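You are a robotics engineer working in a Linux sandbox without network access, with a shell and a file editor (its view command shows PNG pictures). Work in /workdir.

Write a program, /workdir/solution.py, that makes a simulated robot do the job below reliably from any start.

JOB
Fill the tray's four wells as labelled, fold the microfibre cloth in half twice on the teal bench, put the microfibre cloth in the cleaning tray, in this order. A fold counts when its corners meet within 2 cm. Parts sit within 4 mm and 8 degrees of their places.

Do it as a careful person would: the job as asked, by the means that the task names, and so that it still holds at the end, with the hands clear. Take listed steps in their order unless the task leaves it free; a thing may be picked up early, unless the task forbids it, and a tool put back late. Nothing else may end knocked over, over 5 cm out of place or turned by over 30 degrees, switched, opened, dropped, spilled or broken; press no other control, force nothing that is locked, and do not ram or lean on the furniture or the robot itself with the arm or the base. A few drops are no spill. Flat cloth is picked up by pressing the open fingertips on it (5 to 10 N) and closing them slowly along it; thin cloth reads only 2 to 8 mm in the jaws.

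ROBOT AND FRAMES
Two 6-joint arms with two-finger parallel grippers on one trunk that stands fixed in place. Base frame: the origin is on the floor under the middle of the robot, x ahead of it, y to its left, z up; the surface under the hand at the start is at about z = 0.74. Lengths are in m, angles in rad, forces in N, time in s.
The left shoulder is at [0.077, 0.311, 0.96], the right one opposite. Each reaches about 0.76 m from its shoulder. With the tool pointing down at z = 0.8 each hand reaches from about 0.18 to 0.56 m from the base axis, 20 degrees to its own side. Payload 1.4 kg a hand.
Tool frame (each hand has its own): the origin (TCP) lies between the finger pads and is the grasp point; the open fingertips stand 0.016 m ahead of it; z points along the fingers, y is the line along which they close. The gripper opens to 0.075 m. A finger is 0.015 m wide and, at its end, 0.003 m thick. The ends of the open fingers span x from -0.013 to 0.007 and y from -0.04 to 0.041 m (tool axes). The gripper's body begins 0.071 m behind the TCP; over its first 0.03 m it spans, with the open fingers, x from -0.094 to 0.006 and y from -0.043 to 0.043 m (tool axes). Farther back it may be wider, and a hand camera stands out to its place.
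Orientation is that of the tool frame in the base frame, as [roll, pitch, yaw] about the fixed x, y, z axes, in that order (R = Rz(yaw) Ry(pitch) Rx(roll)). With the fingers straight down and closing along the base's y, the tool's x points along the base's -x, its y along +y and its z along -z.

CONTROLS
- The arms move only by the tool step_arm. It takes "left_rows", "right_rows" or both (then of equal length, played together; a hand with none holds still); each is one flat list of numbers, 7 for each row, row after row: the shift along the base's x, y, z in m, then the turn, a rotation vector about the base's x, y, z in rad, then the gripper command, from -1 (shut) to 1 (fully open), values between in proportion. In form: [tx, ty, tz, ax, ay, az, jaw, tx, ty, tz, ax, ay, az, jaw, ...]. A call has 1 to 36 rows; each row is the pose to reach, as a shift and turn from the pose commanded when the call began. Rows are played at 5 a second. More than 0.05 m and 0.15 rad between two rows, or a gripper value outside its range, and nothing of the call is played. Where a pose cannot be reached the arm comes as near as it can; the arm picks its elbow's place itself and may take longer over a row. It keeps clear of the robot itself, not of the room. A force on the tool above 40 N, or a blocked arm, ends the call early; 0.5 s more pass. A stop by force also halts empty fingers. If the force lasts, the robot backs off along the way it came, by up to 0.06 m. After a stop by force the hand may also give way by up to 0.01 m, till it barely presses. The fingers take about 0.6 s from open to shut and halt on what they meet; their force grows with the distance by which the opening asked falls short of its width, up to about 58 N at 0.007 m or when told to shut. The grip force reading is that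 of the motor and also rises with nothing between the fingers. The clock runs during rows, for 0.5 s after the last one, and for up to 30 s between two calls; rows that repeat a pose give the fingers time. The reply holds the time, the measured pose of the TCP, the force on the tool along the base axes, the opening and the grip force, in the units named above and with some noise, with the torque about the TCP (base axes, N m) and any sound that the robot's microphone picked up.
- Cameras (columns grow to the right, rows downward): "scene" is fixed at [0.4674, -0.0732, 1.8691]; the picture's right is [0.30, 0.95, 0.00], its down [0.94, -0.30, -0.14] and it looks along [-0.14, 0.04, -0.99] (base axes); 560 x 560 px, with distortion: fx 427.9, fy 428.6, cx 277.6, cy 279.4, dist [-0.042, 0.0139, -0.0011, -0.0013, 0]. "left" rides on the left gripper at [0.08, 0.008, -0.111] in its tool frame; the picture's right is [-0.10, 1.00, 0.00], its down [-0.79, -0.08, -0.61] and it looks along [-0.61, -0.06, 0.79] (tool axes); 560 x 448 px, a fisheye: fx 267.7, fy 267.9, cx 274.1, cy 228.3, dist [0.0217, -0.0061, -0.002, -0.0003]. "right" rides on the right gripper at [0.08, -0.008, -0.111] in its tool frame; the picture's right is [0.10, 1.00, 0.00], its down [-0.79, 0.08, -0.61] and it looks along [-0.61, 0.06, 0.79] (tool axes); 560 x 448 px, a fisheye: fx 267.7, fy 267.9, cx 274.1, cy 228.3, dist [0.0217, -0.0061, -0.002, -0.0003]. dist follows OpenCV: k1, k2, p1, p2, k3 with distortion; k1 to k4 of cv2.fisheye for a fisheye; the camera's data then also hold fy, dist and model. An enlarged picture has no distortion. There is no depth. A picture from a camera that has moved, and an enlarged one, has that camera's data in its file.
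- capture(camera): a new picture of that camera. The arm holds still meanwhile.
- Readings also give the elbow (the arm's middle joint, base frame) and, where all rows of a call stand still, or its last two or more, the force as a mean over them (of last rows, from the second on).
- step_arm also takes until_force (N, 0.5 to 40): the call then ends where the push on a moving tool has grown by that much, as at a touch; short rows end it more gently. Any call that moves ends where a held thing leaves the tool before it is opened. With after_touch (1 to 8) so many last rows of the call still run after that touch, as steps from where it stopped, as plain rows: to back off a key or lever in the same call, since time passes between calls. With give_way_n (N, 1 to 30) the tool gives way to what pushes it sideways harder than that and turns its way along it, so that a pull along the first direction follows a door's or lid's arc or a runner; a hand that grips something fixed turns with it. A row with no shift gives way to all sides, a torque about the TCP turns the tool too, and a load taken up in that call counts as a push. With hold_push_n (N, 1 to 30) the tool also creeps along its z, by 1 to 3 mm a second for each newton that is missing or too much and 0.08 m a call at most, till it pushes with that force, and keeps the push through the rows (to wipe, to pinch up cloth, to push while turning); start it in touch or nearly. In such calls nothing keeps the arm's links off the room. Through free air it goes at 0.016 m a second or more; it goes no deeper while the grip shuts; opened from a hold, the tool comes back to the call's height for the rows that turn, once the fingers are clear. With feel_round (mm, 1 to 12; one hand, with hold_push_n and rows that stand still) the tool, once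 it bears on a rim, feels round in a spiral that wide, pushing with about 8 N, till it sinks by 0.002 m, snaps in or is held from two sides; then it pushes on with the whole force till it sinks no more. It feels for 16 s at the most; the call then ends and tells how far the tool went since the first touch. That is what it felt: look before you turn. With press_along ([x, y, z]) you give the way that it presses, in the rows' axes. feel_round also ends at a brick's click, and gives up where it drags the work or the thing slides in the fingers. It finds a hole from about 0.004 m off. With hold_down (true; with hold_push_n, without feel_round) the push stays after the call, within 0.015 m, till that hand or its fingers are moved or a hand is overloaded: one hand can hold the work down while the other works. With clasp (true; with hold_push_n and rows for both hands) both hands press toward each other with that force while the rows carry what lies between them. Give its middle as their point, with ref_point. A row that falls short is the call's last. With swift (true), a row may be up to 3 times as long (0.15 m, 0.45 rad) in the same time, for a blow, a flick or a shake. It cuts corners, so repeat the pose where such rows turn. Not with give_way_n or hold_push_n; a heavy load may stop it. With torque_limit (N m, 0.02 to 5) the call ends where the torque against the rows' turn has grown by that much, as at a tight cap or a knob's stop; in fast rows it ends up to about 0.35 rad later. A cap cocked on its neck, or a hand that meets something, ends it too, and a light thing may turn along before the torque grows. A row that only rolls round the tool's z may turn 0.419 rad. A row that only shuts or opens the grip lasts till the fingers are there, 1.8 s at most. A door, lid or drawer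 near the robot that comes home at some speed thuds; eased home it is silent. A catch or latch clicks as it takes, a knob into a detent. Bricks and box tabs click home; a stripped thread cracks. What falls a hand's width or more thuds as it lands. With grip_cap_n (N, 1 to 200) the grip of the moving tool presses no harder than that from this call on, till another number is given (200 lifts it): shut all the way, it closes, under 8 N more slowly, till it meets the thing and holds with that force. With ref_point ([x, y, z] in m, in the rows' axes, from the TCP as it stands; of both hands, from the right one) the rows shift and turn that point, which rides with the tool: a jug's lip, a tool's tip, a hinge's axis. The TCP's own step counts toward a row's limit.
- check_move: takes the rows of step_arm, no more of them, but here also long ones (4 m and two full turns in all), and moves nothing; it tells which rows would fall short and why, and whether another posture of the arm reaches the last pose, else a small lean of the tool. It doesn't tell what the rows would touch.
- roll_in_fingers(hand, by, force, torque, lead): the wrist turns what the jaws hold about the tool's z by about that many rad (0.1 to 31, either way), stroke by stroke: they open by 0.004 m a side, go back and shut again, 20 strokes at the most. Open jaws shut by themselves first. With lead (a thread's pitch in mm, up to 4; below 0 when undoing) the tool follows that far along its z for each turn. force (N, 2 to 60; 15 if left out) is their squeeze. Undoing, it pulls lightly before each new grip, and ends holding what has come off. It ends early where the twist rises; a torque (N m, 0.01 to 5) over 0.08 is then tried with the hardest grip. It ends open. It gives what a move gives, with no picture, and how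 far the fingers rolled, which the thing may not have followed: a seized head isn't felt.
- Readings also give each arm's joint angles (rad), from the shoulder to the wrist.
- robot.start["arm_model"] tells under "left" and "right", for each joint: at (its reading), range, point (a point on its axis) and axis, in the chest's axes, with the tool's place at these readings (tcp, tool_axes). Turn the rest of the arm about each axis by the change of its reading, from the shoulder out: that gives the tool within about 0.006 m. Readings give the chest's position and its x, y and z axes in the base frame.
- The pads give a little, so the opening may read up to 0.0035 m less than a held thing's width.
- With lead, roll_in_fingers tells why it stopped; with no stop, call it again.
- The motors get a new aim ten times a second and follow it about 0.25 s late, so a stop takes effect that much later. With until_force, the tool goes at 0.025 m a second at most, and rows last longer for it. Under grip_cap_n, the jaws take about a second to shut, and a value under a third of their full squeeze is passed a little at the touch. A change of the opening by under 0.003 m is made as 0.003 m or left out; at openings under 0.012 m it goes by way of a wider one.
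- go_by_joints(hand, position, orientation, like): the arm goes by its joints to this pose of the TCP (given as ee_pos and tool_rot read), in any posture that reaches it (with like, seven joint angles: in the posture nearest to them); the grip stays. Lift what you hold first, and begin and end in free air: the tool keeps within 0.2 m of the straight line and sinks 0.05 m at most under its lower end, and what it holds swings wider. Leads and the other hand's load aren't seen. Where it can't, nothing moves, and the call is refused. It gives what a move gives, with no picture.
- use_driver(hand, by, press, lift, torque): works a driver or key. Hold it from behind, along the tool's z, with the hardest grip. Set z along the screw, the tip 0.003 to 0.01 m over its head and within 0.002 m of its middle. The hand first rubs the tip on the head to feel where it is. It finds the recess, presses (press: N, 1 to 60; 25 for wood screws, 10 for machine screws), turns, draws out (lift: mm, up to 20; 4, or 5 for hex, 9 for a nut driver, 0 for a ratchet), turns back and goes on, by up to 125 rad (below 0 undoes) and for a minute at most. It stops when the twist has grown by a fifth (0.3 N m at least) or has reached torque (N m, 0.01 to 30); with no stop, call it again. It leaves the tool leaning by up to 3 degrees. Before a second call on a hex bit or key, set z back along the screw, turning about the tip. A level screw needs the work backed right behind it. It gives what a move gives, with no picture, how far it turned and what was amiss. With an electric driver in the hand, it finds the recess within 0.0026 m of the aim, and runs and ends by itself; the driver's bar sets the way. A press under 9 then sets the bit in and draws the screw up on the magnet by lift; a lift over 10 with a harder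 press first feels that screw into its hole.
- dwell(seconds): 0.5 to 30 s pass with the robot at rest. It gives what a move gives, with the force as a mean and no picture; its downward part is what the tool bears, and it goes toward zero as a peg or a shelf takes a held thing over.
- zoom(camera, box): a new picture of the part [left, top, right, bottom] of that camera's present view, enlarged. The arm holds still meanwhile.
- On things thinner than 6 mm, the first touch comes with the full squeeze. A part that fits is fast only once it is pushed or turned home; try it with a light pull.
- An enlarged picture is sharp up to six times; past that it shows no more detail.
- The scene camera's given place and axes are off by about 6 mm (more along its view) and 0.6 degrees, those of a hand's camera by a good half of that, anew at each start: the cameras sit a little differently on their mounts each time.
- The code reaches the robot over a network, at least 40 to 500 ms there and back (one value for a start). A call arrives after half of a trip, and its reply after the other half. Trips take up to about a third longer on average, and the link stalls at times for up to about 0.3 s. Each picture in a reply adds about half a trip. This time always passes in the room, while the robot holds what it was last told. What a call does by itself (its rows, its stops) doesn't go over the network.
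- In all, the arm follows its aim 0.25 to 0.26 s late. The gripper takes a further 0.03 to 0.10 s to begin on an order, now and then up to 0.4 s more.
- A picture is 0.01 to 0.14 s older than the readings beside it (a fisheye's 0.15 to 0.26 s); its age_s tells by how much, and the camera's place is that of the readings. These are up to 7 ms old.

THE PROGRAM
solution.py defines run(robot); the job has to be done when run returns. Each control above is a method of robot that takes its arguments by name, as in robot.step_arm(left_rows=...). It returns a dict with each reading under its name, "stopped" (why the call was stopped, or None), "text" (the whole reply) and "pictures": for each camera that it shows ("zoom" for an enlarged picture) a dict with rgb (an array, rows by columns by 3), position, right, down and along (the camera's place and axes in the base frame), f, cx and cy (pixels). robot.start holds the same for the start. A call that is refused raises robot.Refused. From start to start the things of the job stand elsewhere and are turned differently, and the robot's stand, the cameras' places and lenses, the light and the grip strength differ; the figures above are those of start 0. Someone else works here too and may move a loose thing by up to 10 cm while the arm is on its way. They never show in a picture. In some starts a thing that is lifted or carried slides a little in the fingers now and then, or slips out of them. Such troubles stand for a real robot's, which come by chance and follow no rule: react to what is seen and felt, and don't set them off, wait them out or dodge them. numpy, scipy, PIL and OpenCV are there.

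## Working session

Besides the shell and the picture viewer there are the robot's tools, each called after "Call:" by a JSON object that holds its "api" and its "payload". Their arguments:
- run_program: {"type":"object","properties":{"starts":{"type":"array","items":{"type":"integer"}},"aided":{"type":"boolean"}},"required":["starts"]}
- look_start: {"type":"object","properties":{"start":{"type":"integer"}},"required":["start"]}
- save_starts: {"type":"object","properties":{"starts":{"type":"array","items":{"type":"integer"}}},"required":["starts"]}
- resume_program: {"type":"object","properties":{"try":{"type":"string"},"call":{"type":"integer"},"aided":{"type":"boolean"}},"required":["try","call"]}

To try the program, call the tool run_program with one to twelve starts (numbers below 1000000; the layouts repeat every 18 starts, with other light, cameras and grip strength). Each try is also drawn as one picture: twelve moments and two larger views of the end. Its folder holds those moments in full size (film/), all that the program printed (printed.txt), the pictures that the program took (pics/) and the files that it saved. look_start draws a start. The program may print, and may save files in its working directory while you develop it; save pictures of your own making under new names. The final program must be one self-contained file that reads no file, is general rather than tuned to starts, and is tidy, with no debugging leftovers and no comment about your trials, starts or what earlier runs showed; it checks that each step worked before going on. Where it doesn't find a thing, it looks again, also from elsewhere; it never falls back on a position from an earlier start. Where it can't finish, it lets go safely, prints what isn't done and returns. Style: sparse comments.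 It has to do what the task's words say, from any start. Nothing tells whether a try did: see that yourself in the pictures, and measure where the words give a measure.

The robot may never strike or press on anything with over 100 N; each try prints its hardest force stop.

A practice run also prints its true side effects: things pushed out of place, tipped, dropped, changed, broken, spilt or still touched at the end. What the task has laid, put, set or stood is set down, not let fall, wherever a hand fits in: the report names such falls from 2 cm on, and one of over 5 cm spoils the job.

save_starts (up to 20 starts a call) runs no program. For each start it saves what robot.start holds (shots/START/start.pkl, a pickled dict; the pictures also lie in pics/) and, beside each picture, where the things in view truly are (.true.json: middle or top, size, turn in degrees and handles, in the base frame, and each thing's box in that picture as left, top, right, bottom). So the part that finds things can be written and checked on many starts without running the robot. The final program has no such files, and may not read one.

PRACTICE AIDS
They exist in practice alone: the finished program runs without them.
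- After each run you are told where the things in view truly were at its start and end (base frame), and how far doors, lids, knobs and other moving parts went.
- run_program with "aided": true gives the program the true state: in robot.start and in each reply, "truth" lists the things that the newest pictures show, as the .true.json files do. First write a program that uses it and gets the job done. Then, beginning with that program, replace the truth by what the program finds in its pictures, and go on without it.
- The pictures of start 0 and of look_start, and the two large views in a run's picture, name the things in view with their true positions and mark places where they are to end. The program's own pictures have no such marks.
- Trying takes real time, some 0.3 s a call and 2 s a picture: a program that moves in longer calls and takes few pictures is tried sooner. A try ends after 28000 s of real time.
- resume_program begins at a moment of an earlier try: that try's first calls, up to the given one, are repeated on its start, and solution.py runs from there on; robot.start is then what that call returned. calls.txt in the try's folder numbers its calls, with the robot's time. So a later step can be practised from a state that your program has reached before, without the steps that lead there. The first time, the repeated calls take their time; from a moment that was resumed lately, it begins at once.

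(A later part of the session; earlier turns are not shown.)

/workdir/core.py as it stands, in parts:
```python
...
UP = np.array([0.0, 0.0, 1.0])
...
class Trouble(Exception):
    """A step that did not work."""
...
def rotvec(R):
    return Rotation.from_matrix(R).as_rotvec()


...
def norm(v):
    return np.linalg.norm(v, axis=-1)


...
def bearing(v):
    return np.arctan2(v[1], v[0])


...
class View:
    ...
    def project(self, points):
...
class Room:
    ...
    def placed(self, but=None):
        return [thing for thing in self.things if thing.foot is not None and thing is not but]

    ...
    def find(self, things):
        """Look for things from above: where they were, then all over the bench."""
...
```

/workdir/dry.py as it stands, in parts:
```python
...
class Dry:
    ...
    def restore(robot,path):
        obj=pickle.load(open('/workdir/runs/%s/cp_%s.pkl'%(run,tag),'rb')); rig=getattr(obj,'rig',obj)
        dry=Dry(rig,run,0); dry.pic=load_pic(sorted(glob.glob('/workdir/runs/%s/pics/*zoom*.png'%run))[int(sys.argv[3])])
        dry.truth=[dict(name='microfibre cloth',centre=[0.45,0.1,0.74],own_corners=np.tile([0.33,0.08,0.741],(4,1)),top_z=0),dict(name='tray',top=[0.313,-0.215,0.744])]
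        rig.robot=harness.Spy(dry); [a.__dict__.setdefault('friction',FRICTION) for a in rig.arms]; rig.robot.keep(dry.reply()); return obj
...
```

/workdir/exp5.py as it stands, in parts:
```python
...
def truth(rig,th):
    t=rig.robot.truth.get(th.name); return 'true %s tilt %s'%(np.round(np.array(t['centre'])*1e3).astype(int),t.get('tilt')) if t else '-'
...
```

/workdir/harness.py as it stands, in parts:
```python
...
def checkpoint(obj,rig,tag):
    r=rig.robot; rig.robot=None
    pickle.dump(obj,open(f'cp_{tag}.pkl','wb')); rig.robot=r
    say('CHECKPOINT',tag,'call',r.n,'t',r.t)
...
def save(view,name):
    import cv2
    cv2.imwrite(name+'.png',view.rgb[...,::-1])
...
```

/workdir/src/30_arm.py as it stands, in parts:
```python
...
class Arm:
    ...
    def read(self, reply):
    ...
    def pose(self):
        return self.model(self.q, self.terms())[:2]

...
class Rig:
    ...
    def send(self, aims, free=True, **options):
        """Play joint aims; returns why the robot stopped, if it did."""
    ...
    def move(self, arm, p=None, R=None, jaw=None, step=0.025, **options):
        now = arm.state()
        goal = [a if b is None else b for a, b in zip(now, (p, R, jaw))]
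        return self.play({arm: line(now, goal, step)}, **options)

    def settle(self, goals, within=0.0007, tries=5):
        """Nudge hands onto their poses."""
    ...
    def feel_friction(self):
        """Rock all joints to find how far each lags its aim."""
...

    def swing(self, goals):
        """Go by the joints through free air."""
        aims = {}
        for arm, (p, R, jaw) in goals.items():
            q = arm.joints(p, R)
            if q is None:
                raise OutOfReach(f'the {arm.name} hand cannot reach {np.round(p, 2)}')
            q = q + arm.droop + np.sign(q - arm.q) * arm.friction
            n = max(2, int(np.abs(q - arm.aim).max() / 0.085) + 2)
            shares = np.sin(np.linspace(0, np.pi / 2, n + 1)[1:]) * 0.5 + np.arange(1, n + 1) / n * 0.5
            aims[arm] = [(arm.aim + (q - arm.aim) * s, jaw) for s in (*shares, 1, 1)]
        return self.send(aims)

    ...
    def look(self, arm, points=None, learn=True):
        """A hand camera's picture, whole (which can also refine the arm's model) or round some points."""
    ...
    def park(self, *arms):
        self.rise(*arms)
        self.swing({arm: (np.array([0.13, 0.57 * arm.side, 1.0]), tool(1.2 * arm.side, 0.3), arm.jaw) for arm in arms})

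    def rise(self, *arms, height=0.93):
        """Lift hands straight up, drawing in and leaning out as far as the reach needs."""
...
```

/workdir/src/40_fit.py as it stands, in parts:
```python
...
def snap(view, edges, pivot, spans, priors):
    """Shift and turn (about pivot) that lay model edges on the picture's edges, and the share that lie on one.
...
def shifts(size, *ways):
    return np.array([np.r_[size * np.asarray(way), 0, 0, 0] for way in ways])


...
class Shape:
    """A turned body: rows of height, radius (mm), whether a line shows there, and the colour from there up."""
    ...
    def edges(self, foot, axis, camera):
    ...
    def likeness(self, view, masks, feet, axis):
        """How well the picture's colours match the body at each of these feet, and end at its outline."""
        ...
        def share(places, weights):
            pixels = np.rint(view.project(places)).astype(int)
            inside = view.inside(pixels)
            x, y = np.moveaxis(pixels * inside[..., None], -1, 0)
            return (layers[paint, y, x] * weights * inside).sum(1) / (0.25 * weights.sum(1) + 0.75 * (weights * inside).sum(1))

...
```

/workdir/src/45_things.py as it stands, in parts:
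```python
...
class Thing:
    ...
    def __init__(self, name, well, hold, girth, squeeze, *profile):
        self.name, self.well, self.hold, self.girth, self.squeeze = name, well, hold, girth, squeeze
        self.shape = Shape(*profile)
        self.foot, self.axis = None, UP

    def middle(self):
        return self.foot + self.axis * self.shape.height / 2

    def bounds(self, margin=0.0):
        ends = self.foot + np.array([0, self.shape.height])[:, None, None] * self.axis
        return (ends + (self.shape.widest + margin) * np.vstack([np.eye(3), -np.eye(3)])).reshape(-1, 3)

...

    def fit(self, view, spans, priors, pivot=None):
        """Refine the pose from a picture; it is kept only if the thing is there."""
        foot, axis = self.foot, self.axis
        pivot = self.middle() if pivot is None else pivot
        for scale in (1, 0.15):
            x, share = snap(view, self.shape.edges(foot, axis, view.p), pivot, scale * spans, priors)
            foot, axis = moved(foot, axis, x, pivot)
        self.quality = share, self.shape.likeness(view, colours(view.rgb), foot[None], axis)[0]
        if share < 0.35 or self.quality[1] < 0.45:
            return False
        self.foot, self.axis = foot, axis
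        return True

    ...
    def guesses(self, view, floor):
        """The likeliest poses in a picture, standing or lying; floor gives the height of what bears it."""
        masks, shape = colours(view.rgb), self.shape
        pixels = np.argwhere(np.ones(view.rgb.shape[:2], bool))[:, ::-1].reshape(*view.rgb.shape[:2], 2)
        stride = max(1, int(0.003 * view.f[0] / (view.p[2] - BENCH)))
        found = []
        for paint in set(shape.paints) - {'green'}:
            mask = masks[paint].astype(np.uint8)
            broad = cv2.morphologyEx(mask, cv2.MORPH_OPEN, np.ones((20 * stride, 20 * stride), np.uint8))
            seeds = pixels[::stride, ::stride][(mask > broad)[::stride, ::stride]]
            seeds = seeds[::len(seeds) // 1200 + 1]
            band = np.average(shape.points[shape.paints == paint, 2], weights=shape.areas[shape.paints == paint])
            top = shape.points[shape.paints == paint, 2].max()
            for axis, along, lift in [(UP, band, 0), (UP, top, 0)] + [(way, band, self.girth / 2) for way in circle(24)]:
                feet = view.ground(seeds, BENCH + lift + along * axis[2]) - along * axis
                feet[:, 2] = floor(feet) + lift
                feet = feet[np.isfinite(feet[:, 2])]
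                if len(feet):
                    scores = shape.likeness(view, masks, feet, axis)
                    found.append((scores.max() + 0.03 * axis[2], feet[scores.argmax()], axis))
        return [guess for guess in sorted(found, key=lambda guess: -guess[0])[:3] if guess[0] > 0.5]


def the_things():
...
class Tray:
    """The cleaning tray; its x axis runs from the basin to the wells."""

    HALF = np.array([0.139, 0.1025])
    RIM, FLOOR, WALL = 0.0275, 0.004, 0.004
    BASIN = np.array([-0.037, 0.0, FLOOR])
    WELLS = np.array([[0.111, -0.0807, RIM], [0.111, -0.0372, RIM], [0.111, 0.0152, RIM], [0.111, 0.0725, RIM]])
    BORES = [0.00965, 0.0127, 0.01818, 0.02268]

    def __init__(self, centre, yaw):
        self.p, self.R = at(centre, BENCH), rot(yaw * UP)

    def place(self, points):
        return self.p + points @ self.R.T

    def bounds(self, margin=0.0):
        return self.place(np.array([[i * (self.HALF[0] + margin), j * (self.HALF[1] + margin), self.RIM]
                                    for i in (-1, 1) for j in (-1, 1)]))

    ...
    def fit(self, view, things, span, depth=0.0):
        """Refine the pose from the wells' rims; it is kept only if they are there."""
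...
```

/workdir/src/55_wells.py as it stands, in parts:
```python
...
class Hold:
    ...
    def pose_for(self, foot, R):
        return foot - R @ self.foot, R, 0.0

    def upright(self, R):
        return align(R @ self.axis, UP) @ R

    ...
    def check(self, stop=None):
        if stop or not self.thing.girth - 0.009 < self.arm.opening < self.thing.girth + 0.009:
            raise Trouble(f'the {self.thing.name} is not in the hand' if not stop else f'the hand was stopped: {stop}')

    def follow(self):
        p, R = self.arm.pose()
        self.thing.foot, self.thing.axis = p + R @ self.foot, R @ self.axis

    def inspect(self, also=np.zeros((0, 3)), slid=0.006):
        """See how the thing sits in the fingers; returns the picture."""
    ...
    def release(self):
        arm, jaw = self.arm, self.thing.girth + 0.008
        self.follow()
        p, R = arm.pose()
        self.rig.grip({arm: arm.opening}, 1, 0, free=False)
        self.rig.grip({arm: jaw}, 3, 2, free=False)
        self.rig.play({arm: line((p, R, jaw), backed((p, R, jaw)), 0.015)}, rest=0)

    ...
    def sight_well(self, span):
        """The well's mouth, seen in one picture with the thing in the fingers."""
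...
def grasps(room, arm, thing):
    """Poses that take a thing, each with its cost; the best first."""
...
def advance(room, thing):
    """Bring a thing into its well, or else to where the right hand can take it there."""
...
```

```bash
cd /workdir; cat src/55_wells.py; cat exp5.py; cat harness.py; cat build.sh; cat solution.py
```

```text
# ---------------------------------------------------------------- filling the wells

def align(a, b):
    """The smallest rotation that takes direction a to b."""
    axis = np.cross(a, b)
    return rot(unit(axis) * np.arctan2(norm(axis), a @ b))


def backed(pose, height=0.895):
    """A pose drawn back along the fingers, and up, to a height."""
    p, R, jaw = pose
    way = unit(UP - 1.5 * R[:, 2])
    return p + way * max(height - p[2], 0.03) / way[2], R, jaw


def reaches(arm, poses):
    q = None
    for p, R, _ in poses:
        q = arm.joints(p + 0.005 * unit(p - arm.shoulder), R, q)
        if q is None:
            return False
    return True


def awkwardness(arm, pose):
    yaw, tilt = yaw_tilt(pose[1])
    return 0.3 * abs(wrap(yaw - bearing(pose[0] - arm.shoulder))) + abs(tilt - 0.2)


class Hold:
    """A thing in a hand, as it is or as it will be."""

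    def __init__(self, room, arm, thing, pose):
        self.room, self.rig, self.arm, self.thing = room, room.rig, arm, thing
        self.take_seat(*pose[:2])

    def take_seat(self, p, R):
        self.foot, self.axis = (self.thing.foot - p) @ R, self.thing.axis @ R

    def pose_for(self, foot, R):
        return foot - R @ self.foot, R, 0.0

    def upright(self, R):
        return align(R @ self.axis, UP) @ R

    def clearance(self, poses):
        """How far the hand and the thing stay from all else on a way."""
        skin = self.foot + self.thing.shape.points[::2] @ align(UP, self.axis).T
        points = np.vstack([p + skin @ R.T for p, R, _ in poses])
        return min(self.room.hand_clearance([(p, R, self.thing.girth) for p, R, _ in poses], self.thing),
                   self.room.clearance(points, self.thing) if points[:, 2].min() > BENCH - 0.003 else -1.0)

    def endings(self, R, foot, standing, into):
        """Poses that put the thing down at a place, standing or lying across the robot; the best first."""
        if standing:
            ends = [self.pose_for(foot, rot(yaw * UP) @ self.upright(R)) for yaw in np.arange(24) * np.pi / 12]
        else:
            turns_ = [rot((yaw - bearing(R @ self.axis)) * UP) @ R for yaw in np.pi + np.arange(-3, 4) * np.pi / 12]
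            ends = [self.pose_for(foot + self.thing.girth / 2 * UP - self.thing.hold * T @ self.axis, T) for T in turns_]
        rated = []
        for p, T, _ in ends:
            opened = p, T, self.thing.girth + 0.008
            if reaches(self.arm, [opened, backed(opened)]):
                room = self.room.hand_clearance([opened] + line(opened, backed(opened), 0.02), self.thing)
                if room > 0.001:
                    blind = into * abs(wrap(yaw_tilt(T)[0] - bearing(self.room.tray.R[:, 0])))
                    rated.append((awkwardness(self.arm, opened) + 0.4 * blind + 60 * max(0.015 - room, 0), (p, T, 0.0)))
        return sorted(rated, key=lambda entry: entry[0])

    def way(self, start, foot, standing=True, into=False):
        """The lowest clear way from a pose to just over a place, with its cost, or None."""
        for cost, end in self.endings(start[1], foot - into * (Tray.RIM - Tray.FLOOR) * UP, standing, into)[:3]:
            over = end[0] + (0.022 + into * (Tray.RIM - Tray.FLOOR)) * UP
            lead_in = [-0.07 * self.room.tray.R[:, 0], -0.07 * self.room.tray.R[:, 0], np.zeros(3)] if into else [np.zeros(3)] * 3
            for height, lead in zip((0.035, 0.07, 0.125), lead_in):
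                lifted = at(start[0], max(start[0][2], BENCH + height - (start[1] @ self.foot)[2]))
                high = at(over + lead, max(over[2], BENCH + height - (end[1] @ self.foot)[2]))
                if not reaches(self.arm, [(lifted, start[1], 0)]):
                    lifted = lifted - 0.025 * unit(at(lifted - self.arm.shoulder, 0))
                keys = [(start[0], start[1], 0.0), (lifted, start[1], 0.0), (high, *end[1:]), (over + lead, *end[1:]),
                        (over, *end[1:])]
                path = route([key for key, before in zip(keys, [None] + keys)
                              if before is None or norm(key[0] - before[0]) > 0.001 or key[1] is not before[1]], step=0.02)
                room = self.clearance(path)
                if room > 0.004 and self.clearance(path[2:-3] or path) > 0.012 and reaches(self.arm, path[::2] + path[-1:]):
                    return cost + 2 * height, path
        return None

    def check(self, stop=None):
        if stop or not self.thing.girth - 0.009 < self.arm.opening < self.thing.girth + 0.009:
            raise Trouble(f'the {self.thing.name} is not in the hand' if not stop else f'the hand was stopped: {stop}')

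    def follow(self):
        p, R = self.arm.pose()
        self.thing.foot, self.thing.axis = p + R @ self.foot, R @ self.axis

    def inspect(self, also=np.zeros((0, 3)), slid=0.006):
        """See how the thing sits in the fingers; returns the picture."""
        self.check()
        self.follow()
        view = self.rig.look(self.arm, np.vstack([self.thing.bounds(0.012), also]))
        p, R = self.arm.pose()
        across = np.cross(R[:, 1], self.thing.axis)
        priors = np.vstack([shifts(0.005, across, self.thing.axis), shifts(0.0007, R[:, 1]), turns(0.1, R[:, 1]),
                            turns(0.015, across)])
        for span in (slid, 0.018, 0.04):
            spans = np.vstack([shifts(span / 2, across), shifts(span, self.thing.axis), turns(min(15 * span, 0.5), R[:, 1])])
            before = self.thing.foot, self.thing.axis
            if self.thing.fit(view, spans, priors, p) and min(self.thing.quality) > (0.55 if span < 0.03 else 0):
                self.take_seat(p, R)
                return view
            self.thing.foot, self.thing.axis = before
        raise Trouble(f'the {self.thing.name} does not sit in the fingers')

    def carry(self, path):
        self.check(self.rig.play({self.arm: path}))
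        self.follow()

    def release(self):
        arm, jaw = self.arm, self.thing.girth + 0.008
        self.follow()
        p, R = arm.pose()
        self.rig.grip({arm: arm.opening}, 1, 0, free=False)
        self.rig.grip({arm: jaw}, 3, 2, free=False)
        self.rig.play({arm: line((p, R, jaw), backed((p, R, jaw)), 0.015)}, rest=0)

    def set_down(self, foot, standing):
        arm, R = self.arm, self.arm.pose()[1]
        self.inspect()
        if standing:
            R = self.upright(R)
        else:
            foot = at(self.thing.foot, foot[2] + self.thing.girth / 2)
        self.check(self.rig.move(arm, *self.pose_for(foot + 0.005 * UP, R), step=0.008))
        self.rig.settle({arm: self.pose_for(foot + 0.004 * UP, R)}, 0.002, 2)
        foot = at(arm.pose()[0] + R @ self.foot, foot[2])
        self.check(self.rig.move(arm, *self.pose_for(foot - 0.004 * UP, R), step=0.003, free=False))
        self.release()

    def sight_well(self, span):
        """The well's mouth, seen in one picture with the thing in the fingers."""
        tray = copy.copy(self.room.tray)
        view = self.inspect(tray.place(Tray.WELLS[[0, -1]] + [[0, -0.02, 0], [0, 0.03, 0]]), span)
        if not tray.fit(view, self.room.placed(), span, 0.004):
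            raise Trouble('the tray is no longer where it was')
        self.room.tray = Tray(tray.p, bearing(tray.R[:, 0]))
        return tray.place(Tray.WELLS[self.thing.well]), view

    def insert(self):
        rig, arm = self.rig, self.arm
        rig.look(arm)
        mouth = self.sight_well(0.008)[0]
        for attempt in range(6):
            R = self.upright(arm.pose()[1])
            self.check(rig.move(arm, *self.pose_for(mouth + 0.004 * UP, R), step=0.006))
            rig.settle({arm: self.pose_for(mouth + 0.003 * UP, R)}, 0.001, 2)
            mouth = self.sight_well(0.003)[0]
            say('hover',np.round((self.thing.foot-mouth)*1e3,1),'tilt',np.round(np.degrees(self.thing.axis[:2]),1),'q',np.round(self.thing.quality,2))
            R = self.upright(arm.pose()[1])
            rig.settle({arm: self.pose_for(mouth + 0.0025 * UP, R)}, 0.0005, 4)
            self.follow(); say('settled',np.round((self.thing.foot-mouth)*1e3,1),'tilt',np.round(np.degrees(self.thing.axis[:2]),1))
            self.check(rig.move(arm, *self.pose_for(mouth - 0.009 * UP, R), step=0.002, free=False))
            self.follow(); say('down',np.round((self.thing.foot-mouth)*1e3,1),'tilt',np.round(np.degrees(self.thing.axis[:2]),1),arm.force)
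            if self.thing.foot[2] < mouth[2] - 0.004:
                break
            mouth, view = self.sight_well(0.003); save(view,'rim%d_%d'%(self.thing.well,attempt))
            say('  seen',np.round((self.thing.foot-mouth)*1e3,1),'tilt',np.round(np.degrees(self.thing.axis[:2]),1))
        else:
            raise Trouble(f'the {self.thing.name} does not go into its well')
        bottom = mouth - (Tray.RIM - Tray.FLOOR + 0.003) * UP
        self.check(rig.move(arm, *self.pose_for(bottom, R), step=0.004, free=False))
        self.follow(); say('bottom',np.round((self.thing.foot-mouth)*1e3,1),'tilt',np.round(np.degrees(self.thing.axis[:2]),1),arm.force)
        self.release()
        self.thing.foot, self.thing.axis = at(mouth, BENCH + Tray.FLOOR), UP


def grasps(room, arm, thing):
    """Poses that take a thing, each with its cost; the best first."""
    jaw, spot = thing.girth + 0.016, thing.foot + thing.hold * thing.axis
    if thing.axis[2] > 0.9:
        yaws, tilts = bearing(spot - arm.shoulder) + np.arange(-7, 8) * np.pi / 12, np.arange(-0.25, 1.0, 0.15)
    else:
        yaws, tilts = bearing(thing.axis) + np.array([0, np.pi]), (-0.6, -0.3, 0.0, 0.3, 0.6, 0.82)
    rated = []
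    for R in (tool(yaw, tilt) for yaw in yaws for tilt in tilts):
        p = spot + 0.003 * R[:, 0]
        if thing.axis[2] < 0.9:
            p = spot - toe(R) - (thing.girth / 2 - 0.002) * UP * min(1, 0.012 / (thing.girth / 2 - 0.002))
        pose = p, R, jaw
        if norm((p - arm.shoulder)[:2]) < 0.5 + 0.27 * abs(yaw_tilt(R)[1]):
            path = [pose] + line(pose, backed(pose), 0.02)
            room_ = min(room.hand_clearance(path, thing), room.hand_clearance(path) + 0.012)
            if room_ > 0.004:
                rated.append((awkwardness(arm, pose) + 60 * max(0.018 - room_, 0), pose))
    for cost, pose in sorted(rated, key=lambda entry: entry[0]):
        if reaches(arm, [pose, backed(pose)]):
            yield cost, pose


def plan_move(room, arm, thing, foot, standing=True, into=False, limit=np.inf):
    """A grasp from which the arm can bring the thing to a place, or None."""
    best, tried = (limit, None), 0
    for cost, pose in grasps(room, arm, thing):
        if cost > best[0] or tried > (24 if best[1] is None else 6):
            break
        tried += 1
        way = Hold(room, arm, thing, pose).way(pose, foot, standing, into)
        if way and cost + way[0] < best[0]:
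            best = cost + way[0], pose
    return best[1]


def pick_up(room, arm, thing, pose):
    """Take a thing, with close looks on the way whether it is still where it was."""
    rig = room.rig

    def aim_again(span):
        middle, axis = thing.middle(), thing.axis
        if not thing.fit_at_rest(rig.look(arm, thing.bounds(span + 0.005)), span):
            raise Trouble(f'the {thing.name} is no longer where it was')
        turn = align(axis, thing.axis)
        return thing.middle() + turn @ (pose[0] - middle), turn @ pose[1], pose[2]

    def go(goal, step):
        if rig.move(arm, *goal, step=step):
            raise Trouble(f'the hand was stopped on its way to the {thing.name}')

    rig.rise(arm, height=0.89)
    rig.swing({arm: backed(pose)})
    rig.look(arm)
    pose = aim_again(0.009)
    go(backed(pose, thing.bounds()[:, 2].max() - thing.shape.widest + 0.025), 0.02)
    pose = aim_again(0.005)
    go(pose, 0.012)
    rig.settle({arm: pose}, 0.001, 3)
    stop = rig.grip({arm: 0.0}, 3, 5, free=False, grip_cap_n=thing.squeeze)
    hold = Hold(room, arm, thing, arm.pose())
    hold.check(stop)
    return hold


def bring(room, arm, thing, pose, foot, standing=True, into=False):
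    hold = pick_up(room, arm, thing, pose)
    say('picked',thing.name,arm.name,'open %.1f'%(arm.opening*1e3),'grip',arm.grip,'seat',np.round(hold.foot*1e3,1),np.round(np.degrees(hold.axis),1))
    way = hold.way(arm.state(), foot, standing, into)
    if way is None:
        raise Trouble(f'there is no free way for the {thing.name}')
    hold.carry(way[1])
    if into:
        checkpoint(hold,room.rig,'w%d'%thing.well)
        hold.insert()
    else:
        hold.set_down(foot, standing)
    say('seat',np.round(hold.foot*1e3,1),np.round(np.degrees(hold.axis),1))


def advance(room, thing):
    """Bring a thing into its well, or else to where the right hand can take it there."""
    left, right = room.rig.arms
    well = room.tray.place(Tray.WELLS[thing.well])
    pose = plan_move(room, right, thing, well, into=True, limit=1.6)
    if pose:
        return bring(room, right, thing, pose, well, into=True)
    spots = room.free_spots(thing)
    for standing in (True, False)[:1 + (thing.axis[2] < 0.9)]:
        for spot in spots:
            for arm in sorted(room.rig.arms, key=lambda arm: norm(thing.foot - arm.shoulder)):
                pose = plan_move(room, arm, thing, spot, standing)
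                if pose:
                    return bring(room, arm, thing, pose, spot, standing)
    raise OutOfReach(f'no hand can take the {thing.name}')
import sys; sys.path.insert(0,'/workdir')
from exp import *
def truth(rig,th):
    t=rig.robot.truth.get(th.name); return 'true %s tilt %s'%(np.round(np.array(t['centre'])*1e3).astype(int),t.get('tilt')) if t else '-'
def fill(room,things):
    rig=room.rig
    for th in things:
        for k in range(5):
            rig.park(*[a for a in rig.arms if norm(a.pose()[0]-[0.13,0.57*a.side,1.0])>0.05] or [rig.left])
            room.find([t for t in room.things if t is th or not room.in_well(t)]); say('==',th.name,np.round(th.middle()*1e3).astype(int),th.axis,truth(rig,th),'t',rig.robot.t)
            if room.in_well(th): break
            checkpoint(room,rig,'%d%d'%(th.well,k))
            try: advance(room,th)
            except Trouble as e: say('TROUBLE',e); return
def show(h,mouth,tag):
    h.follow(); a=h.arm; say(tag,np.round((h.thing.foot-mouth)*1e3,1),'tilt',np.round(np.degrees(h.thing.axis[:2]),1),'edge',np.round(a.edge(),1),'F',a.force)
def feel_test(h,offs=((2,0),(-2,1.5),(0,-2.5))):
    rig,arm=h.rig,h.arm; rig.look(arm); mouth=h.sight_well(0.008)[0]
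    for o in offs:
        R=h.upright(arm.pose()[1]); g=mouth+np.r_[o,0]/1000
        rig.move(arm,*h.pose_for(g+0.004*UP,R),step=0.006); rig.settle({arm:h.pose_for(g+0.002*UP,R)},0.001,2); mouth=h.sight_well(0.003)[0]; show(h,mouth,'hover'); s0=h.foot
        t=rig.robot.t; stop=rig.send({arm:[(arm.aim,arm.jaw)]*3},hold_push_n=6,feel_round=4,press_along=[0,0,-1]); say(stop,rig.robot.t-t); arm.aim=arm.q.copy(); show(h,mouth,'felt')
        m0=mouth; mouth=h.sight_well(0.003)[0]; show(h,mouth,'seen'); say('tray moved',np.round((mouth-m0)*1e3,1),'seat',np.round((h.foot-s0)*1e3,1))
        rig.move(arm,at(arm.pose()[0],h.pose_for(mouth+0.01*UP,R)[0][2]),step=0.006)
def arc_miss(h,mouth,depth=0.0005):
    arm=h.arm; q=arm.q+(arm.terms()*arm.errors[:18].reshape(3,6)).sum(0); p,R,pts,axes=arm.chain.frames(q); foot=p+R@h.foot
    J=np.cross(axes,foot-pts); foot=foot+arm.shift; way=J[1]/J[1][2]
    flat=lambda v: v[...,:2]-v[...,2:]*way[:2]
    return flat(mouth-depth*UP-foot),flat(J).T,J[1][2],foot[2]-mouth[2]
def arc_test(h,n=3):
    rig,arm=h.rig,h.arm; rig.look(arm); mouth=h.sight_well(0.008)[0]
    for _ in range(n):
        R=h.upright(arm.pose()[1])
        rig.move(arm,*h.pose_for(mouth+0.005*UP,R),step=0.006); rig.settle({arm:h.pose_for(mouth+0.004*UP,R)},0.0015,2)
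        rig.send({arm:[(arm.q+arm.droop,arm.jaw)]*2},free=False)
        for look in range(3):
            mouth=h.sight_well(0.003)[0]; show(h,mouth,'hover'); miss,A,dz,z=arc_miss(h,mouth); say('  miss',np.round(miss*1e3,1))
            if norm(miss)<0.0004: break
            for k in range(5):
                miss,A,dz,z=arc_miss(h,mouth)
                if k: say('    ',np.round(miss*1e3,1),np.round(arm.edge(),1))
                if norm(miss)<0.0003: break
                step=np.zeros(6); step[3:5]=np.linalg.solve(A[:,3:5],miss); step[np.abs(step)<0.0007]=0
                slack=np.sign(step)-arm.edge()*(step!=0)
                rig.send({arm:[(arm.aim+step+slack*(0.9*arm.friction-arm.errors[12:18]),arm.jaw)]*2},free=False)
        miss,A,dz,z=arc_miss(h,mouth); d=np.zeros(6); d[1]=-(z+0.006)/dz; lead=np.zeros(6); lead[1]=(np.sign(d[1])-arm.edge()[1])*arm.friction[1]
        rig.send({arm:[(arm.aim+lead*min(1,0.7+0.15*k)+d*min(1,k/6),arm.jaw) for k in range(9)]},free=False); show(h,mouth,'down')
        mouth=h.sight_well(0.003)[0]; show(h,mouth,'seen')
        rig.move(arm,at(arm.pose()[0],h.pose_for(mouth+0.012*UP,R)[0][2]),step=0.006)
import pickle, numpy as np, time, traceback, os, glob
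np.set_printoptions(precision=4,suppress=True,linewidth=200)
def say(*a):
    with open('dev.txt','a') as f: print(*a,file=f)
class Spy:
    def __init__(s,r): s.r=r; s.start=r.start; s.Refused=r.Refused; s.n=0; s.truth={}; s.t=0; s.keep(r.start)
    def keep(s,x):
        for t in x.get('truth',[]) or []: s.truth[t['name']]=t
        s.t=x.get('t',s.t)
    def __getattr__(s,name):
        if name.startswith('__'): raise AttributeError(name)
        f=getattr(s.r,name)
        def g(**k):
            x=f(**k); s.n+=1; s.keep(x); s.last=x
            extra=[l for l in x['text'].split('\n') if not l.startswith(('t:','left_','right_','chest','left joints','right joints','taken','every row')) and 'times;' not in l and not l.startswith('stops so far')]
            if extra: say(f'   [{s.n} {name} t={s.t}]',extra)
            return x
        return g
def checkpoint(obj,rig,tag):
    r=rig.robot; rig.robot=None
    pickle.dump(obj,open(f'cp_{tag}.pkl','wb')); rig.robot=r
    say('CHECKPOINT',tag,'call',r.n,'t',r.t)
def restore(robot,path):
    obj=pickle.load(open('/workdir/runs/'+path,'rb')); rig=getattr(obj,'rig',obj); rig.robot=Spy(robot)
    import core
    for a in rig.arms: a.__dict__.setdefault('friction',core.FRICTION)
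    return obj
def save(view,name):
    import cv2
    cv2.imwrite(name+'.png',view.rgb[...,::-1])
def st(arm,tag=''):
    from core import yaw_tilt
    p,R=arm.pose()
    say(f'{tag} {arm.name[0]} p',p,'yt',np.round(np.degrees(yaw_tilt(R)),1),'roll %.1f'%np.degrees(R[2,1]),'F',arm.force,'open %.1f g %.1f'%(arm.opening*1e3,arm.grip),'lag',np.round((arm.aim-arm.q)*1e3))
def corners(rig): return np.array(rig.robot.truth['microfibre cloth']['own_corners'])
#!/bin/bash
cd /workdir
(cat src/10_base.py; echo "from harness import say,save,checkpoint"; cat src/[2-8]*.py) > core.py
import sys; sys.path.insert(0,'/workdir')
from exp5 import *
@guarded
def run(robot):
    h=restore(robot,'129_start221/cp_w0.pkl'); arc_test(h); feel_test(h)
```

```bash
cd /workdir; sed -n '/def read(self, reply)/,/^def finger_shift/p' src/30_arm.py; cat src/40_fit.py; cat sum.sh; cat runs/130*/dev.txt | tail -12 | cut -c1-400
```

```text
    def read(self, reply):
        p = np.array(reply[self.name + '_ee_pos'])
        R = Rotation.from_euler('xyz', reply[self.name + '_tool_rot']).as_matrix()
        q = np.array(reply[self.name + '_joint angles'])[JOINTS]
        exact, miss = self.chain.solve(p, R, q)
        self.q = exact if miss < 1e-3 and np.abs(exact - q).max() < 0.01 else q
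        self.opening = reply[self.name + '_opening']
        self.grip = reply[self.name + '_grasp_force']
        self.force = np.array(reply[self.name + '_ft_force'])

    def adopt(self, errors):
        self.errors, self.shift = errors, np.zeros(3)
        p, _, self.middle_gradient = self.model(*self.middle)
        self.shift = self.chain.pose(self.middle[0])[0] - p + errors[24:]

    def edge(self):
        """Where each joint stands in its friction's dead band, from -1 to 1."""
        return np.clip((self.aim - self.q - self.droop) / self.friction, -1, 1)

    def terms(self):
        return np.array([np.ones(6), self.chain.load(self.q), self.edge()])

    def model(self, q, terms):
        """The tool's true pose at these readings, and its gradient by the joints' errors."""
        p, R, points, axes = self.chain.frames(q + (terms * self.errors[:18].reshape(3, 6)).sum(0))
        J = np.vstack([np.cross(axes, p - points).T, axes.T])
        return p + self.shift, R, np.hstack([J * term for term in terms])

    def pose(self):
        return self.model(self.q, self.terms())[:2]

    def state(self):
        return (*self.pose(), self.jaw)

    def camera(self, p, R):
        return p + R @ (self.mount[0] + self.errors[18:21]), R @ rot(self.errors[21:24]) @ self.mount[1]

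    def view_from(self, p, R):
        self.plain.p, self.plain.R = self.camera(p, R)
        return self.plain

    def joints(self, p, R, near=None):
        """Readings at which the tool truly has this pose, or None."""
        if near is None:
            swing = self.side * -bearing(p - self.shoulder)
            roll = wrap(yaw_tilt(R)[0] - bearing(p - self.shoulder))
            near = np.array([swing, 0.8, 1.2, 1.0, 1.57, self.side * roll])
        q, miss = self.chain.solve(p - self.shift, R, near + self.errors[:6])
        q = q - self.errors[:6] - self.errors[6:12] * self.chain.load(q)
        room = np.minimum(q - self.chain.limits[:, 0], self.chain.limits[:, 1] - q)
        return q if miss < 5e-4 and room.min() > 0.02 and q[2] > 0.38 else None

    def misfit(self, fix):
        """How far a camera fix lies from the error model, and the model's gradient."""
        p, R, J = self.model(fix['q'], fix['terms'])
        J[:3] -= self.middle_gradient[:3]
        cp, cR = self.camera(p, R)
        turn = fix['pose'][1] @ cR.T
        miss = np.r_[fix['pose'][0] + turn @ (p - cp) - p, rotvec(turn)]
        seat = np.block([[R, skew(cp - p) @ R], [np.zeros((3, 3)), R]])
        return miss, np.hstack([J, seat, np.eye(6)[:, :3]])

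    def strain(self, force):
        """The lead of the joints that makes the tool push with this force."""
        p, _, points, axes = self.chain.frames(self.q)
        return np.cross(axes, p - points) @ force / STIFFNESS

    def aims(self, path):
        """Joint aims for a path: each joint is led by its friction."""
        q, way, out = self.q, self.edge(), []
        for p, R, jaw in path:
            target = self.joints(p, R, q)
            if target is None:
                raise OutOfReach(f'the {self.name} hand cannot reach {np.round(p, 2)}')
            step = target - q
            way = np.where(np.abs(step) > 0.0015, np.sign(step), way)
            aim = target + self.droop + way * (self.friction - self.errors[12:18])
            out.append((np.clip(aim, self.chain.limits[:, 0] + 0.002, self.chain.limits[:, 1] - 0.002), jaw))
            q = target
        return out

    def nudge(self, p, R):
        """The aim for a small correction, by the joints that make it most surely."""
        now, turned, J = self.model(self.q, self.terms())
        weights = np.array([1.0, 1.0, 0.5, 0.05, 0.05, 0.05])
        miss, J = np.r_[p - now, rotvec(R @ turned.T)] * weights, J[:, :6] * weights[:, None]
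        edge, options = self.edge(), []
        for chosen in np.ndindex(2, 2, 2, 2, 2, 2):
            moving, step = np.array(chosen, bool), np.zeros(6)
            A = J[:, moving]
            step[moving] = np.linalg.solve(A.T @ A + 1e-4 * np.eye(A.shape[1]), A.T @ miss)
            doubt = moving * norm(J.T) * (JERK + 0.03 * self.friction * (1 - edge * np.sign(step)))
            options.append((norm(np.r_[miss - J @ step, doubt]), step))
        step = min(options, key=lambda option: option[0])[1]
        slack = np.sign(step) - edge * (step != 0)
        return self.aim + step + slack * (0.95 * self.friction - self.errors[12:18])


def finger_shift(view, mount):
# ---------------------------------------------------------------- fitting outlines

def snap(view, edges, pivot, spans, priors):
    """Shift and turn (about pivot) that lay model edges on the picture's edges, and the share that lie on one.

    Edges are points, tangents and signs (which side is brighter, or 0). Spans are the motions searched widely,
    priors those that are then refined, each as rows of shift and turn.
    """
    points, tangents, signs = edges
    pixels = view.project(points)
    keep = view.inside(pixels, 3)
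    if keep.sum() < 30:
        return np.zeros(6), 0.0
    points, tangents, signs, pixels = points[keep], tangents[keep], signs[keep], pixels[keep]
    along = unit(view.project(points + 1e-4 * tangents) - pixels)
    normal = along[:, ::-1] * [1, -1]
    G = np.stack([((view.project(points + 1e-4 * e) - pixels) * normal).sum(1) / 1e-4 for e in np.eye(3)], 1)
    J = np.hstack([G, np.cross(points - pivot, G)])
    reach = int(min(np.abs(J @ spans.T).sum(1).max(), 150)) + 8
    offsets = np.arange(-reach, reach + 1)
    image = cv2.GaussianBlur(np.log(view.rgb.astype(np.float32) + 12), (0, 0), 0.9)
    lines = pixels[:, None] + offsets[:, None] * normal[:, None]
    slope = np.gradient(sum(sample(image, lines + k * along[:, None]) for k in (-1.5, 0, 1.5)) / 3, axis=1)
    size = np.where(signs[:, None] == 0, norm(slope), np.maximum(signs[:, None] * slope.sum(2), 0) / np.sqrt(3))
    strength = size / (size + 0.05)
    strength -= ndimage.uniform_filter1d(strength, 15)
    rows = np.arange(len(points))

    ticks = np.array([np.linspace(-1, 1, {1: 81, 2: 41, 3: 15}.get(len(spans), 9))] * len(spans))
    grid = np.stack(np.meshgrid(*ticks), -1).reshape(-1, len(spans)) @ spans
    step = np.abs(J @ spans.T).mean(0).max() * (ticks[0, 1] - ticks[0, 0])
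    x = np.zeros(6)
    for scale in (1, 0.25, 0.06):
        wide = ndimage.maximum_filter1d(strength, 2 * int(step * scale / 2) + 1)
        trials = x + scale * grid
        index = np.clip(np.rint(trials @ J.T).astype(int) + reach, 0, 2 * reach)
        x = trials[ndimage.uniform_filter1d(wide, 3)[rows, index].sum(1).argmax()]

    A = J @ priors.T
    for window in (4, 3, 2, 2):
        guess = J @ x
        near = np.abs(offsets - guess[:, None]) <= window
        k = np.clip(np.where(near, size, -1).argmax(1), 1, 2 * reach - 1)
        a, b, c = size[rows, k - 1], size[rows, k], size[rows, k + 1]
        miss = offsets[k] + np.clip(0.5 * (c - a) / (2 * b - a - c + 1e-9), -0.5, 0.5) - guess
        seen = (b >= a) & (b >= c) & (strength[rows, k] > 0.08)
        w = 0.2 * seen / (1 + miss ** 2)
        known = np.linalg.lstsq(priors.T, x, rcond=None)[0]
        x = x + np.linalg.solve(A.T @ (A * w[:, None]) + np.eye(len(priors)), A.T @ (w * miss) - known) @ priors
    return x, float(np.mean(seen & (np.abs(miss) < 1.5)))


def shifts(size, *ways):
    return np.array([np.r_[size * np.asarray(way), 0, 0, 0] for way in ways])


def turns(size, *ways):
    return np.roll(shifts(size, *ways), 3, 1)


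def circle(count):
    angles = (np.arange(count) + 0.5) * 2 * np.pi / count
    return np.c_[np.cos(angles), np.sin(angles), np.zeros(count)]


def colours(rgb):
    """Masks by colour, after balancing the picture on the bench's teal."""
    bench = teal(rgb)
    r, g, b = image = channels(rgb)
    if bench.mean() > 0.02:
        r, g, b = image * (np.array([70, 125, 140]) / np.percentile(image[:, bench], 60, axis=1))[:, None, None]
    top, low = np.maximum(np.maximum(r, g), b), np.minimum(np.minimum(r, g), b)
    return dict(orange=(r > 1.4 * g) & (g > 1.45 * b), red=(r > 1.35 * g) & (g <= 1.45 * b) & (r > 1.35 * b),
                blue=(b > 1.4 * g) & (b > 1.5 * r), white=(low > 0.62 * top) & (top > 62) & (r > 0.72 * g),
                black=(top < 66) & (low > 0.45 * top), green=(r < 0.5 * g) & (b < 1.3 * g))


class Shape:
    """A turned body: rows of height, radius (mm), whether a line shows there, and the colour from there up."""

    def __init__(self, *rows):
        self.z, self.r = np.array([row[:2] for row in rows]).T / 1000
        self.marked = [row[2] for row in rows]
        self.height, self.widest = self.z[-1], self.r.max()
        profile = np.array([[0, 0], *zip(self.z, self.r), [self.height, 0]])
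        paints = [rows[0][3], *(row[3] for row in rows)]
        patches = []
        for a, b, paint in zip(profile, profile[1:], paints):
            count = int(norm(b - a) / 0.007) + 1
            dz, dr = unit(b - a)
            for z, r in a + (b - a) * (np.arange(count)[:, None] + 0.5) / count:
                patches += [(r * way + z * UP, dz * way - dr * UP, r * norm(b - a) / count, paint)
                            for way in circle(12) if paint]
        self.points, self.normals, self.areas, self.paints = map(np.array, zip(*patches))

    def radius(self, z):
        return np.interp(z, self.z, self.r)

    def distance(self, points, foot, axis):
        z = (points - foot) @ axis
        aside = norm(points - foot - z[..., None] * axis) - self.radius(z)
        return np.maximum(aside, np.maximum(z - self.height, -z))

    def hides(self, points, foot, axis, camera):
        march = points[:, None] + unit(camera - points)[:, None] * np.arange(0.002, 0.16, 0.002)[:, None]
        return (self.distance(march, foot, axis) < -0.0002).any(1)

    def edges(self, foot, axis, camera):
        x = unit(np.cross(np.cross(axis, camera - foot + 1e-6), axis))
        R = np.array([x, np.cross(axis, x), axis]).T
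        eye = (camera - foot) @ R
        points, tangents = [], []
        for z, r, marked in zip(self.z, self.r, self.marked):
            if marked:
                ring = circle(int(2 * np.pi * r / 0.0015))
                points += list(r * ring + z * UP)
                tangents += list(np.cross(UP, ring))
        for z in np.arange(self.z[0] + 0.001, self.height, 0.0015):
            r = self.radius(z)
            flare = (self.radius(z + 1e-4) - r) / 1e-4
            cos = (r + flare * (eye[2] - z)) / max(eye[0], 1e-6)
            for sin in np.sqrt(1 - cos ** 2) * np.array([1, -1]) if abs(cos) < 0.95 else ():
                points.append([r * cos, r * sin, z])
                tangents.append([flare * cos, flare * sin, 1])
        points, tangents = foot + np.array(points) @ R.T, np.array(tangents) @ R.T
        keep = ~self.hides(points, foot, axis, camera)
        return points[keep], tangents[keep], np.zeros(keep.sum())

    def likeness(self, view, masks, feet, axis):
        """How well the picture's colours match the body at each of these feet, and end at its outline."""
        x = unit(np.cross(axis, [0.6, 0.7, 0.3]))
        R = np.array([x, np.cross(axis, x), axis]).T
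        points, normals = feet[:, None] + self.points @ R.T, self.normals @ R.T
        facing = (unit(view.p - points) * normals).sum(-1)
        names, paint = np.unique(self.paints, return_inverse=True)
        layers = np.array([masks[name] for name in names])

        def share(places, weights):
            pixels = np.rint(view.project(places)).astype(int)
            inside = view.inside(pixels)
            x, y = np.moveaxis(pixels * inside[..., None], -1, 0)
            return (layers[paint, y, x] * weights * inside).sum(1) / (0.25 * weights.sum(1) + 0.75 * (weights * inside).sum(1))

        rim = np.maximum(0.3 - np.abs(facing), 1e-6) * self.areas * (self.paints != 'green')
        return share(points, np.maximum(facing, 0) * self.areas) - 0.5 * share(points + 0.005 * normals, rim)
#!/bin/bash
for r in $(ls -d /workdir/runs/* | tail -$1); do echo "== $(basename $r)"; grep -E "${2:-FOLD1|slip|^hang|^laid|^END|step_arm|OutOfReach:|Trouble:|Error}" $r/dev.txt | cut -c1-${W:-150}; done
felt [ -2.1  -1.8 -24.6] tilt [1.7 0. ] edge [-0.  -0.2  0.6 -0.4  0.1  0.3] F [-1.6  0.   7.7]
=restore(robot,'129_start221/cp_w0.pkl'); arc_test(h); feel_test(h)
                                                            ~~~~~~~~~^^^
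  File "/workdir/exp5.py", line 23, in feel_test
    m0=mouth; mouth=h.sight_well(0.003)[0]; show(h,mouth,'seen'); say('tray moved',np.round((mouth-m0)*1e3,1),'seat',np.round((h.foot-s0)*1e3,1))
                    ~~~~~~~~~~~~^^^^^^^
  File "/workdir/core.py", line 1275, in sight_well
    view = self.inspect(tray.place(Tray.WELLS[[0, -1]] + [[0, -0.02, 0], [0, 0.03, 0]]), span)
  File "/workdir/core.py", line 1245, in inspect
    raise Trouble(f'the {self.thing.name} does not sit in the fingers')
core.Trouble: the swab tube does not sit in the fingers
```

```bash
cd /workdir; grep -n "feel\|felt\|None\|step_arm" runs/130*/dev.txt | cut -c1-700 | tail; cat exp.py | head -30
```

```text
60:   [80 step_arm t=241.2] ['the right tool went since the first touch: [-0.0001, -0.0001, -0.0003]']
61:None 20.5
62:felt [ -2.1  -1.8 -24.6] tilt [1.7 0. ] edge [-0.  -0.2  0.6 -0.4  0.1  0.3] F [-1.6  0.   7.7]
63:=restore(robot,'129_start221/cp_w0.pkl'); arc_test(h); feel_test(h)
65:  File "/workdir/exp5.py", line 23, in feel_test
import sys; sys.path.insert(0,'/workdir')
from core import *
from harness import *
def zoom_tips(rig,a,tag,r=0.05):
    P,R=a.pose(); save(rig.look(a,P+np.array([[r,r,0.016],[-r,-r,0.016]])@R.T),tag)
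def low(R): return TIP*-R[2,2]+0.005*abs(R[2,0])
def pinch(rig,goals,w,force=7,rows=10,top=0.742,tag='p'):
    rig.play({a:line(a.state(),(at(p,0.79),R,w)) for a,(p,R) in goals.items()})
    rig.settle({a:(at(p,0.79),R) for a,(p,R) in goals.items()},0.002,2)
    rig.play({a:line(a.state(),(at(p,top+low(R)-0.001),R,w),0.012) for a,(p,R) in goals.items()},free=False)
    for a in goals: st(a,'down')
    lead={a:a.aim+a.strain(-force*UP) for a in goals}
    s=rig.send({a:[(a.aim+(lead[a]-a.aim)*k/4,w) for k in (1,2,3,4,4)] for a in goals},free=False)
    for a in goals: st(a,'press'); zoom_tips(rig,a,tag+'_0'+a.name[0])
    for _ in range(3):
        s=rig.send({a:[(lead[a],a.jaw)]*2+[(lead[a],a.jaw*(1-k/rows)) for k in range(1,rows+1)]+[(lead[a],0)]*2 for a in goals},free=False)
        for a in goals: st(a,'pinch')
        if not s: break
        rows=5
    for a in goals: zoom_tips(rig,a,tag+'_1'+a.name[0])
def gaps(C): return np.round(norm(C[:,None]-C[None])*1e3).astype(int)[np.triu_indices(4,1)]
def report(rig,tag,pts=None):
    v=rig.overhead(); C=corners(rig); c=C.mean(0); t=rig.robot.truth['microfibre cloth']
    c=np.array(t['centre']); v=rig.overhead(c+np.array([[0.17,0.17,0],[-0.17,-0.17,0],[0.17,-0.17,0],[-0.17,0.17,0]])); save(v,tag)
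    say(tag,np.round(C*1e3).astype(int).tolist(),"top",t["top_z"])
    return C
def drag(rig,goals,w,force=7,top=0.743,step=0.008):
    rig.play({a:line(a.state(),(at(p,0.79),R,w)) for a,(p,q,R) in goals.items()})
    rig.settle({a:(at(p,0.79),R) for a,(p,q,R) in goals.items()},0.002,2)
    rig.play({a:line(a.state(),(at(p,top+low(R)-0.001),R,w),0.012) for a,(p,q,R) in goals.items()},free=False)
```

```bash
cd /workdir; python - <<'E'
import re
p='src/40_fit.py'; s=open(p).read()
old=s[s.index("        def share(places, weights):"):]
new='''        def share(places, weights):
            pixels = np.rint(view.project(places)).astype(int)
            inside = view.inside(pixels)
            x, y = np.moveaxis(pixels * inside[..., None], -1, 0)
            counted = 0.25 * weights.sum(1) + 0.75 * (weights * inside).sum(1)
            return (layers[paint, y, x] * weights * inside).sum(1) / (counted + 1e-12)

        shown = np.maximum(facing, 0) * self.areas
        rim = np.maximum(0.3 - np.abs(facing), 1e-6) * self.areas * (self.paints != 'green')
        score = share(points, shown) - 0.5 * share(points + 0.005 * normals, rim)
        for part in (shown * (paint == i) for i in range(len(names) * strict)):
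            score -= 0.5 * (part.sum(1) > 0.1 * shown.sum(1)) * (share(points, part) < 0.15)
        return score
'''
s=s.replace(old,new).replace("def likeness(self, view, masks, feet, axis):","def likeness(self, view, masks, feet, axis, strict=False):")
s=s.replace('''    def radius(self, z):''','''    def above(self, z):
        """The part of the body over a height."""
        below = [row for row in self.rows if row[0] <= 1000 * z]
        return Shape((1000 * z, 1000 * self.radius(z), 0, below[-1][3]), *self.rows[len(below):])

    def radius(self, z):''').replace('''        self.marked = [row[2] for row in rows]''','''        self.rows, self.marked = rows, [row[2] for row in rows]''')
open(p,'w').write(s)

p='src/45_things.py'; s=open(p).read()
s=s.replace('''        self.foot, self.axis = None, UP

''','''        self.foot, self.axis = None, UP
        self.stowed, self.setbacks = False, 0

''',1)
s=s.replace('''    def fit(self, view, spans, priors, pivot=None):
        """Refine the pose from a picture; it is kept only if the thing is there."""
        foot, axis = self.foot, self.axis
''','''    def fit(self, view, spans, priors, pivot=None, sunk=False):
        """Refine the pose from a picture; it is kept only if the thing is there."""
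        foot, axis = self.foot, self.axis
        shape = self.shape.above(Tray.DEPTH + 0.003) if sunk else self.shape
''').replace("snap(view, self.shape.edges(foot","snap(view, shape.edges(foot").replace("share, self.shape.likeness(view, colours","share, shape.likeness(view, colours")
s=s.replace("scores = shape.likeness(view, masks, feet, axis)","scores = shape.likeness(view, masks, feet, axis, strict=True)")
s=s.replace("    RIM, FLOOR, WALL = 0.0275, 0.004, 0.004\n","    RIM, FLOOR, WALL = 0.0275, 0.004, 0.004\n    DEPTH = RIM - FLOOR\n")
open(p,'w').write(s)

p='src/55_wells.py'; s=open(p).read()
s=s.replace("(Tray.RIM - Tray.FLOOR)","Tray.DEPTH")
a=s.index("    def sight_well("); b=s.index("def grasps(")
s=s[:a]+'''    def sight_well(self, span):
        """The well's mouth, seen in one picture with the thing in the fingers."""
        tray = copy.copy(self.room.tray)
        view = self.inspect(tray.place(Tray.WELLS[[0, -1]] + [[0, -0.02, 0], [0, 0.03, 0]]), span)
        if not any(tray.fit(view, self.room.placed(), wide, 0.004) for wide in (span, 0.015)):
            raise Trouble('the tray is no longer where it was')
        self.room.tray = Tray(tray.p, bearing(tray.R[:, 0]))
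        return tray.place(Tray.WELLS[self.thing.well])

    def insert(self):
        rig, arm, thing = self.rig, self.arm, self.thing
        rig.look(arm)
        mouth = self.sight_well(0.008)
        for _ in range(5):
            for height, within in ((0.004, 0.0015), (0.002, 0.0008)):
                goal = self.pose_for(mouth + height * UP, self.upright(arm.pose()[1]))
                if height > 0.003:
                    self.check(rig.move(arm, *goal, step=0.006))
                rig.settle({arm: goal}, within, 3)
                if height > 0.003:
                    mouth = self.sight_well(0.003)
            self.follow(); say('settled',np.round((self.thing.foot-mouth)*1e3,1),'tilt',np.round(np.degrees(self.thing.axis[:2]),1),'q',np.round(self.thing.quality,2))
            self.check(rig.feel_down(arm))
            self.follow(); say('felt',np.round((self.thing.foot-mouth)*1e3,1),'tilt',np.round(np.degrees(self.thing.axis[:2]),1),arm.force)
            if thing.foot[2] < mouth[2] - 0.008:
                break
            self.check(rig.move(arm, arm.pose()[0] + (mouth[2] + 0.008 - thing.foot[2]) * UP, step=0.006))
            mouth = self.sight_well(0.004)
        else:
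            raise Trouble(f'the {thing.name} does not go into its well')
        if thing.foot[2] > mouth[2] - Tray.DEPTH + 0.004:
            self.check(rig.feel_down(arm))
            self.follow(); say('again',np.round((self.thing.foot-mouth)*1e3,1),'tilt',np.round(np.degrees(self.thing.axis[:2]),1),arm.force)
        self.release()
        thing.foot, thing.axis = mouth - Tray.DEPTH * UP, UP
        spans = np.vstack([shifts(0.004, X, Y), shifts(0.024, UP)])
        view=rig.look(arm, thing.bounds(0.02)); save(view,'in%d'%thing.well)
        if thing.fit(view, spans, np.vstack([shifts(0.002, X, Y), shifts(0.01, UP)]), sunk=True):
            thing.stowed = norm(thing.foot - mouth + Tray.DEPTH * UP) < 0.009
        say('stowed',thing.stowed,np.round((thing.foot - mouth + Tray.DEPTH * UP)*1e3,1),np.round(thing.quality,2))


'''+s[b:]
open(p,'w').write(s)

p='src/30_arm.py'; s=open(p).read()
s=s.replace('''    def swing(self, goals):''','''    def feel_down(self, arm):
        """Let the hand sink, feeling round for a hole where it meets a rim."""
        stop = self.send({arm: [(arm.aim, arm.jaw)] * 3}, hold_push_n=6, feel_round=4, press_along=[0, 0, -1])
        arm.aim = arm.q.copy()
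        return stop

    def swing(self, goals):''')
open(p,'w').write(s)
E
./build.sh
cat > exp6.py <<'E'
import sys; sys.path.insert(0,'/workdir')
from exp5 import *
def fill(room,things):
    rig=room.rig
    for th in things:
        for k in range(5):
            if th.stowed: break
            rig.park(*[a for a in rig.arms if norm(a.pose()[0]-[0.13,0.57*a.side,1.0])>0.05] or [rig.left])
            room.find([t for t in room.things if not t.stowed]); say('==',th.name,np.round(th.middle()*1e3).astype(int),th.axis,truth(rig,th),'t',rig.robot.t)
            checkpoint(room,rig,'%d%d'%(th.well,k))
            try: advance(room,th)
            except Trouble as e: say('TROUBLE',e); return
def droop(rig,tag):
    old=rig.right.droop.copy(); f=[(a.friction.copy(),a.droop.copy()) for a in rig.arms]; rig.feel_friction(); a=rig.right
    p,R=a.chain.pose(a.q); p2,R2=a.chain.pose(a.q+a.droop)
    say(tag,'droop was',np.round(old*1e3),'now',np.round(a.droop*1e3),'cart',np.round((p2-p)*1e3,1),np.round(rotvec(R2@R.T)*1e3),'fr',np.round(a.friction*1e3))
def resync(rig,a):
    p,R=a.chain.pose(a.aim)
    r=rig.robot.go_by_joints(hand=a.name,position=[float(v) for v in p],orientation=[float(v) for v in Rotation.from_matrix(R).as_euler('xyz')])
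    a.read(r); say('gbj',np.round((a.aim-a.q)*1e3))
E
cat > solution.py <<'E'
import sys; sys.path.insert(0,'/workdir')
from exp6 import *
@guarded
def run(robot):
    h=restore(robot,'129_start221/cp_w0.pkl'); room=h.room; rig=room.rig
    for t,n in zip(room.things,the_things()): t.shape=n.shape; t.stowed=False; t.setbacks=0
    say('droop0',np.round(rig.right.droop*1e3))
    h.insert(); rig.rise(rig.right); droop(rig,'after')
    resync(rig,rig.right); droop(rig,'after gbj')
    fill(room,room.things); rig.park(*rig.arms); checkpoint(room,rig,'full')
E
```

```text
(no output)
```

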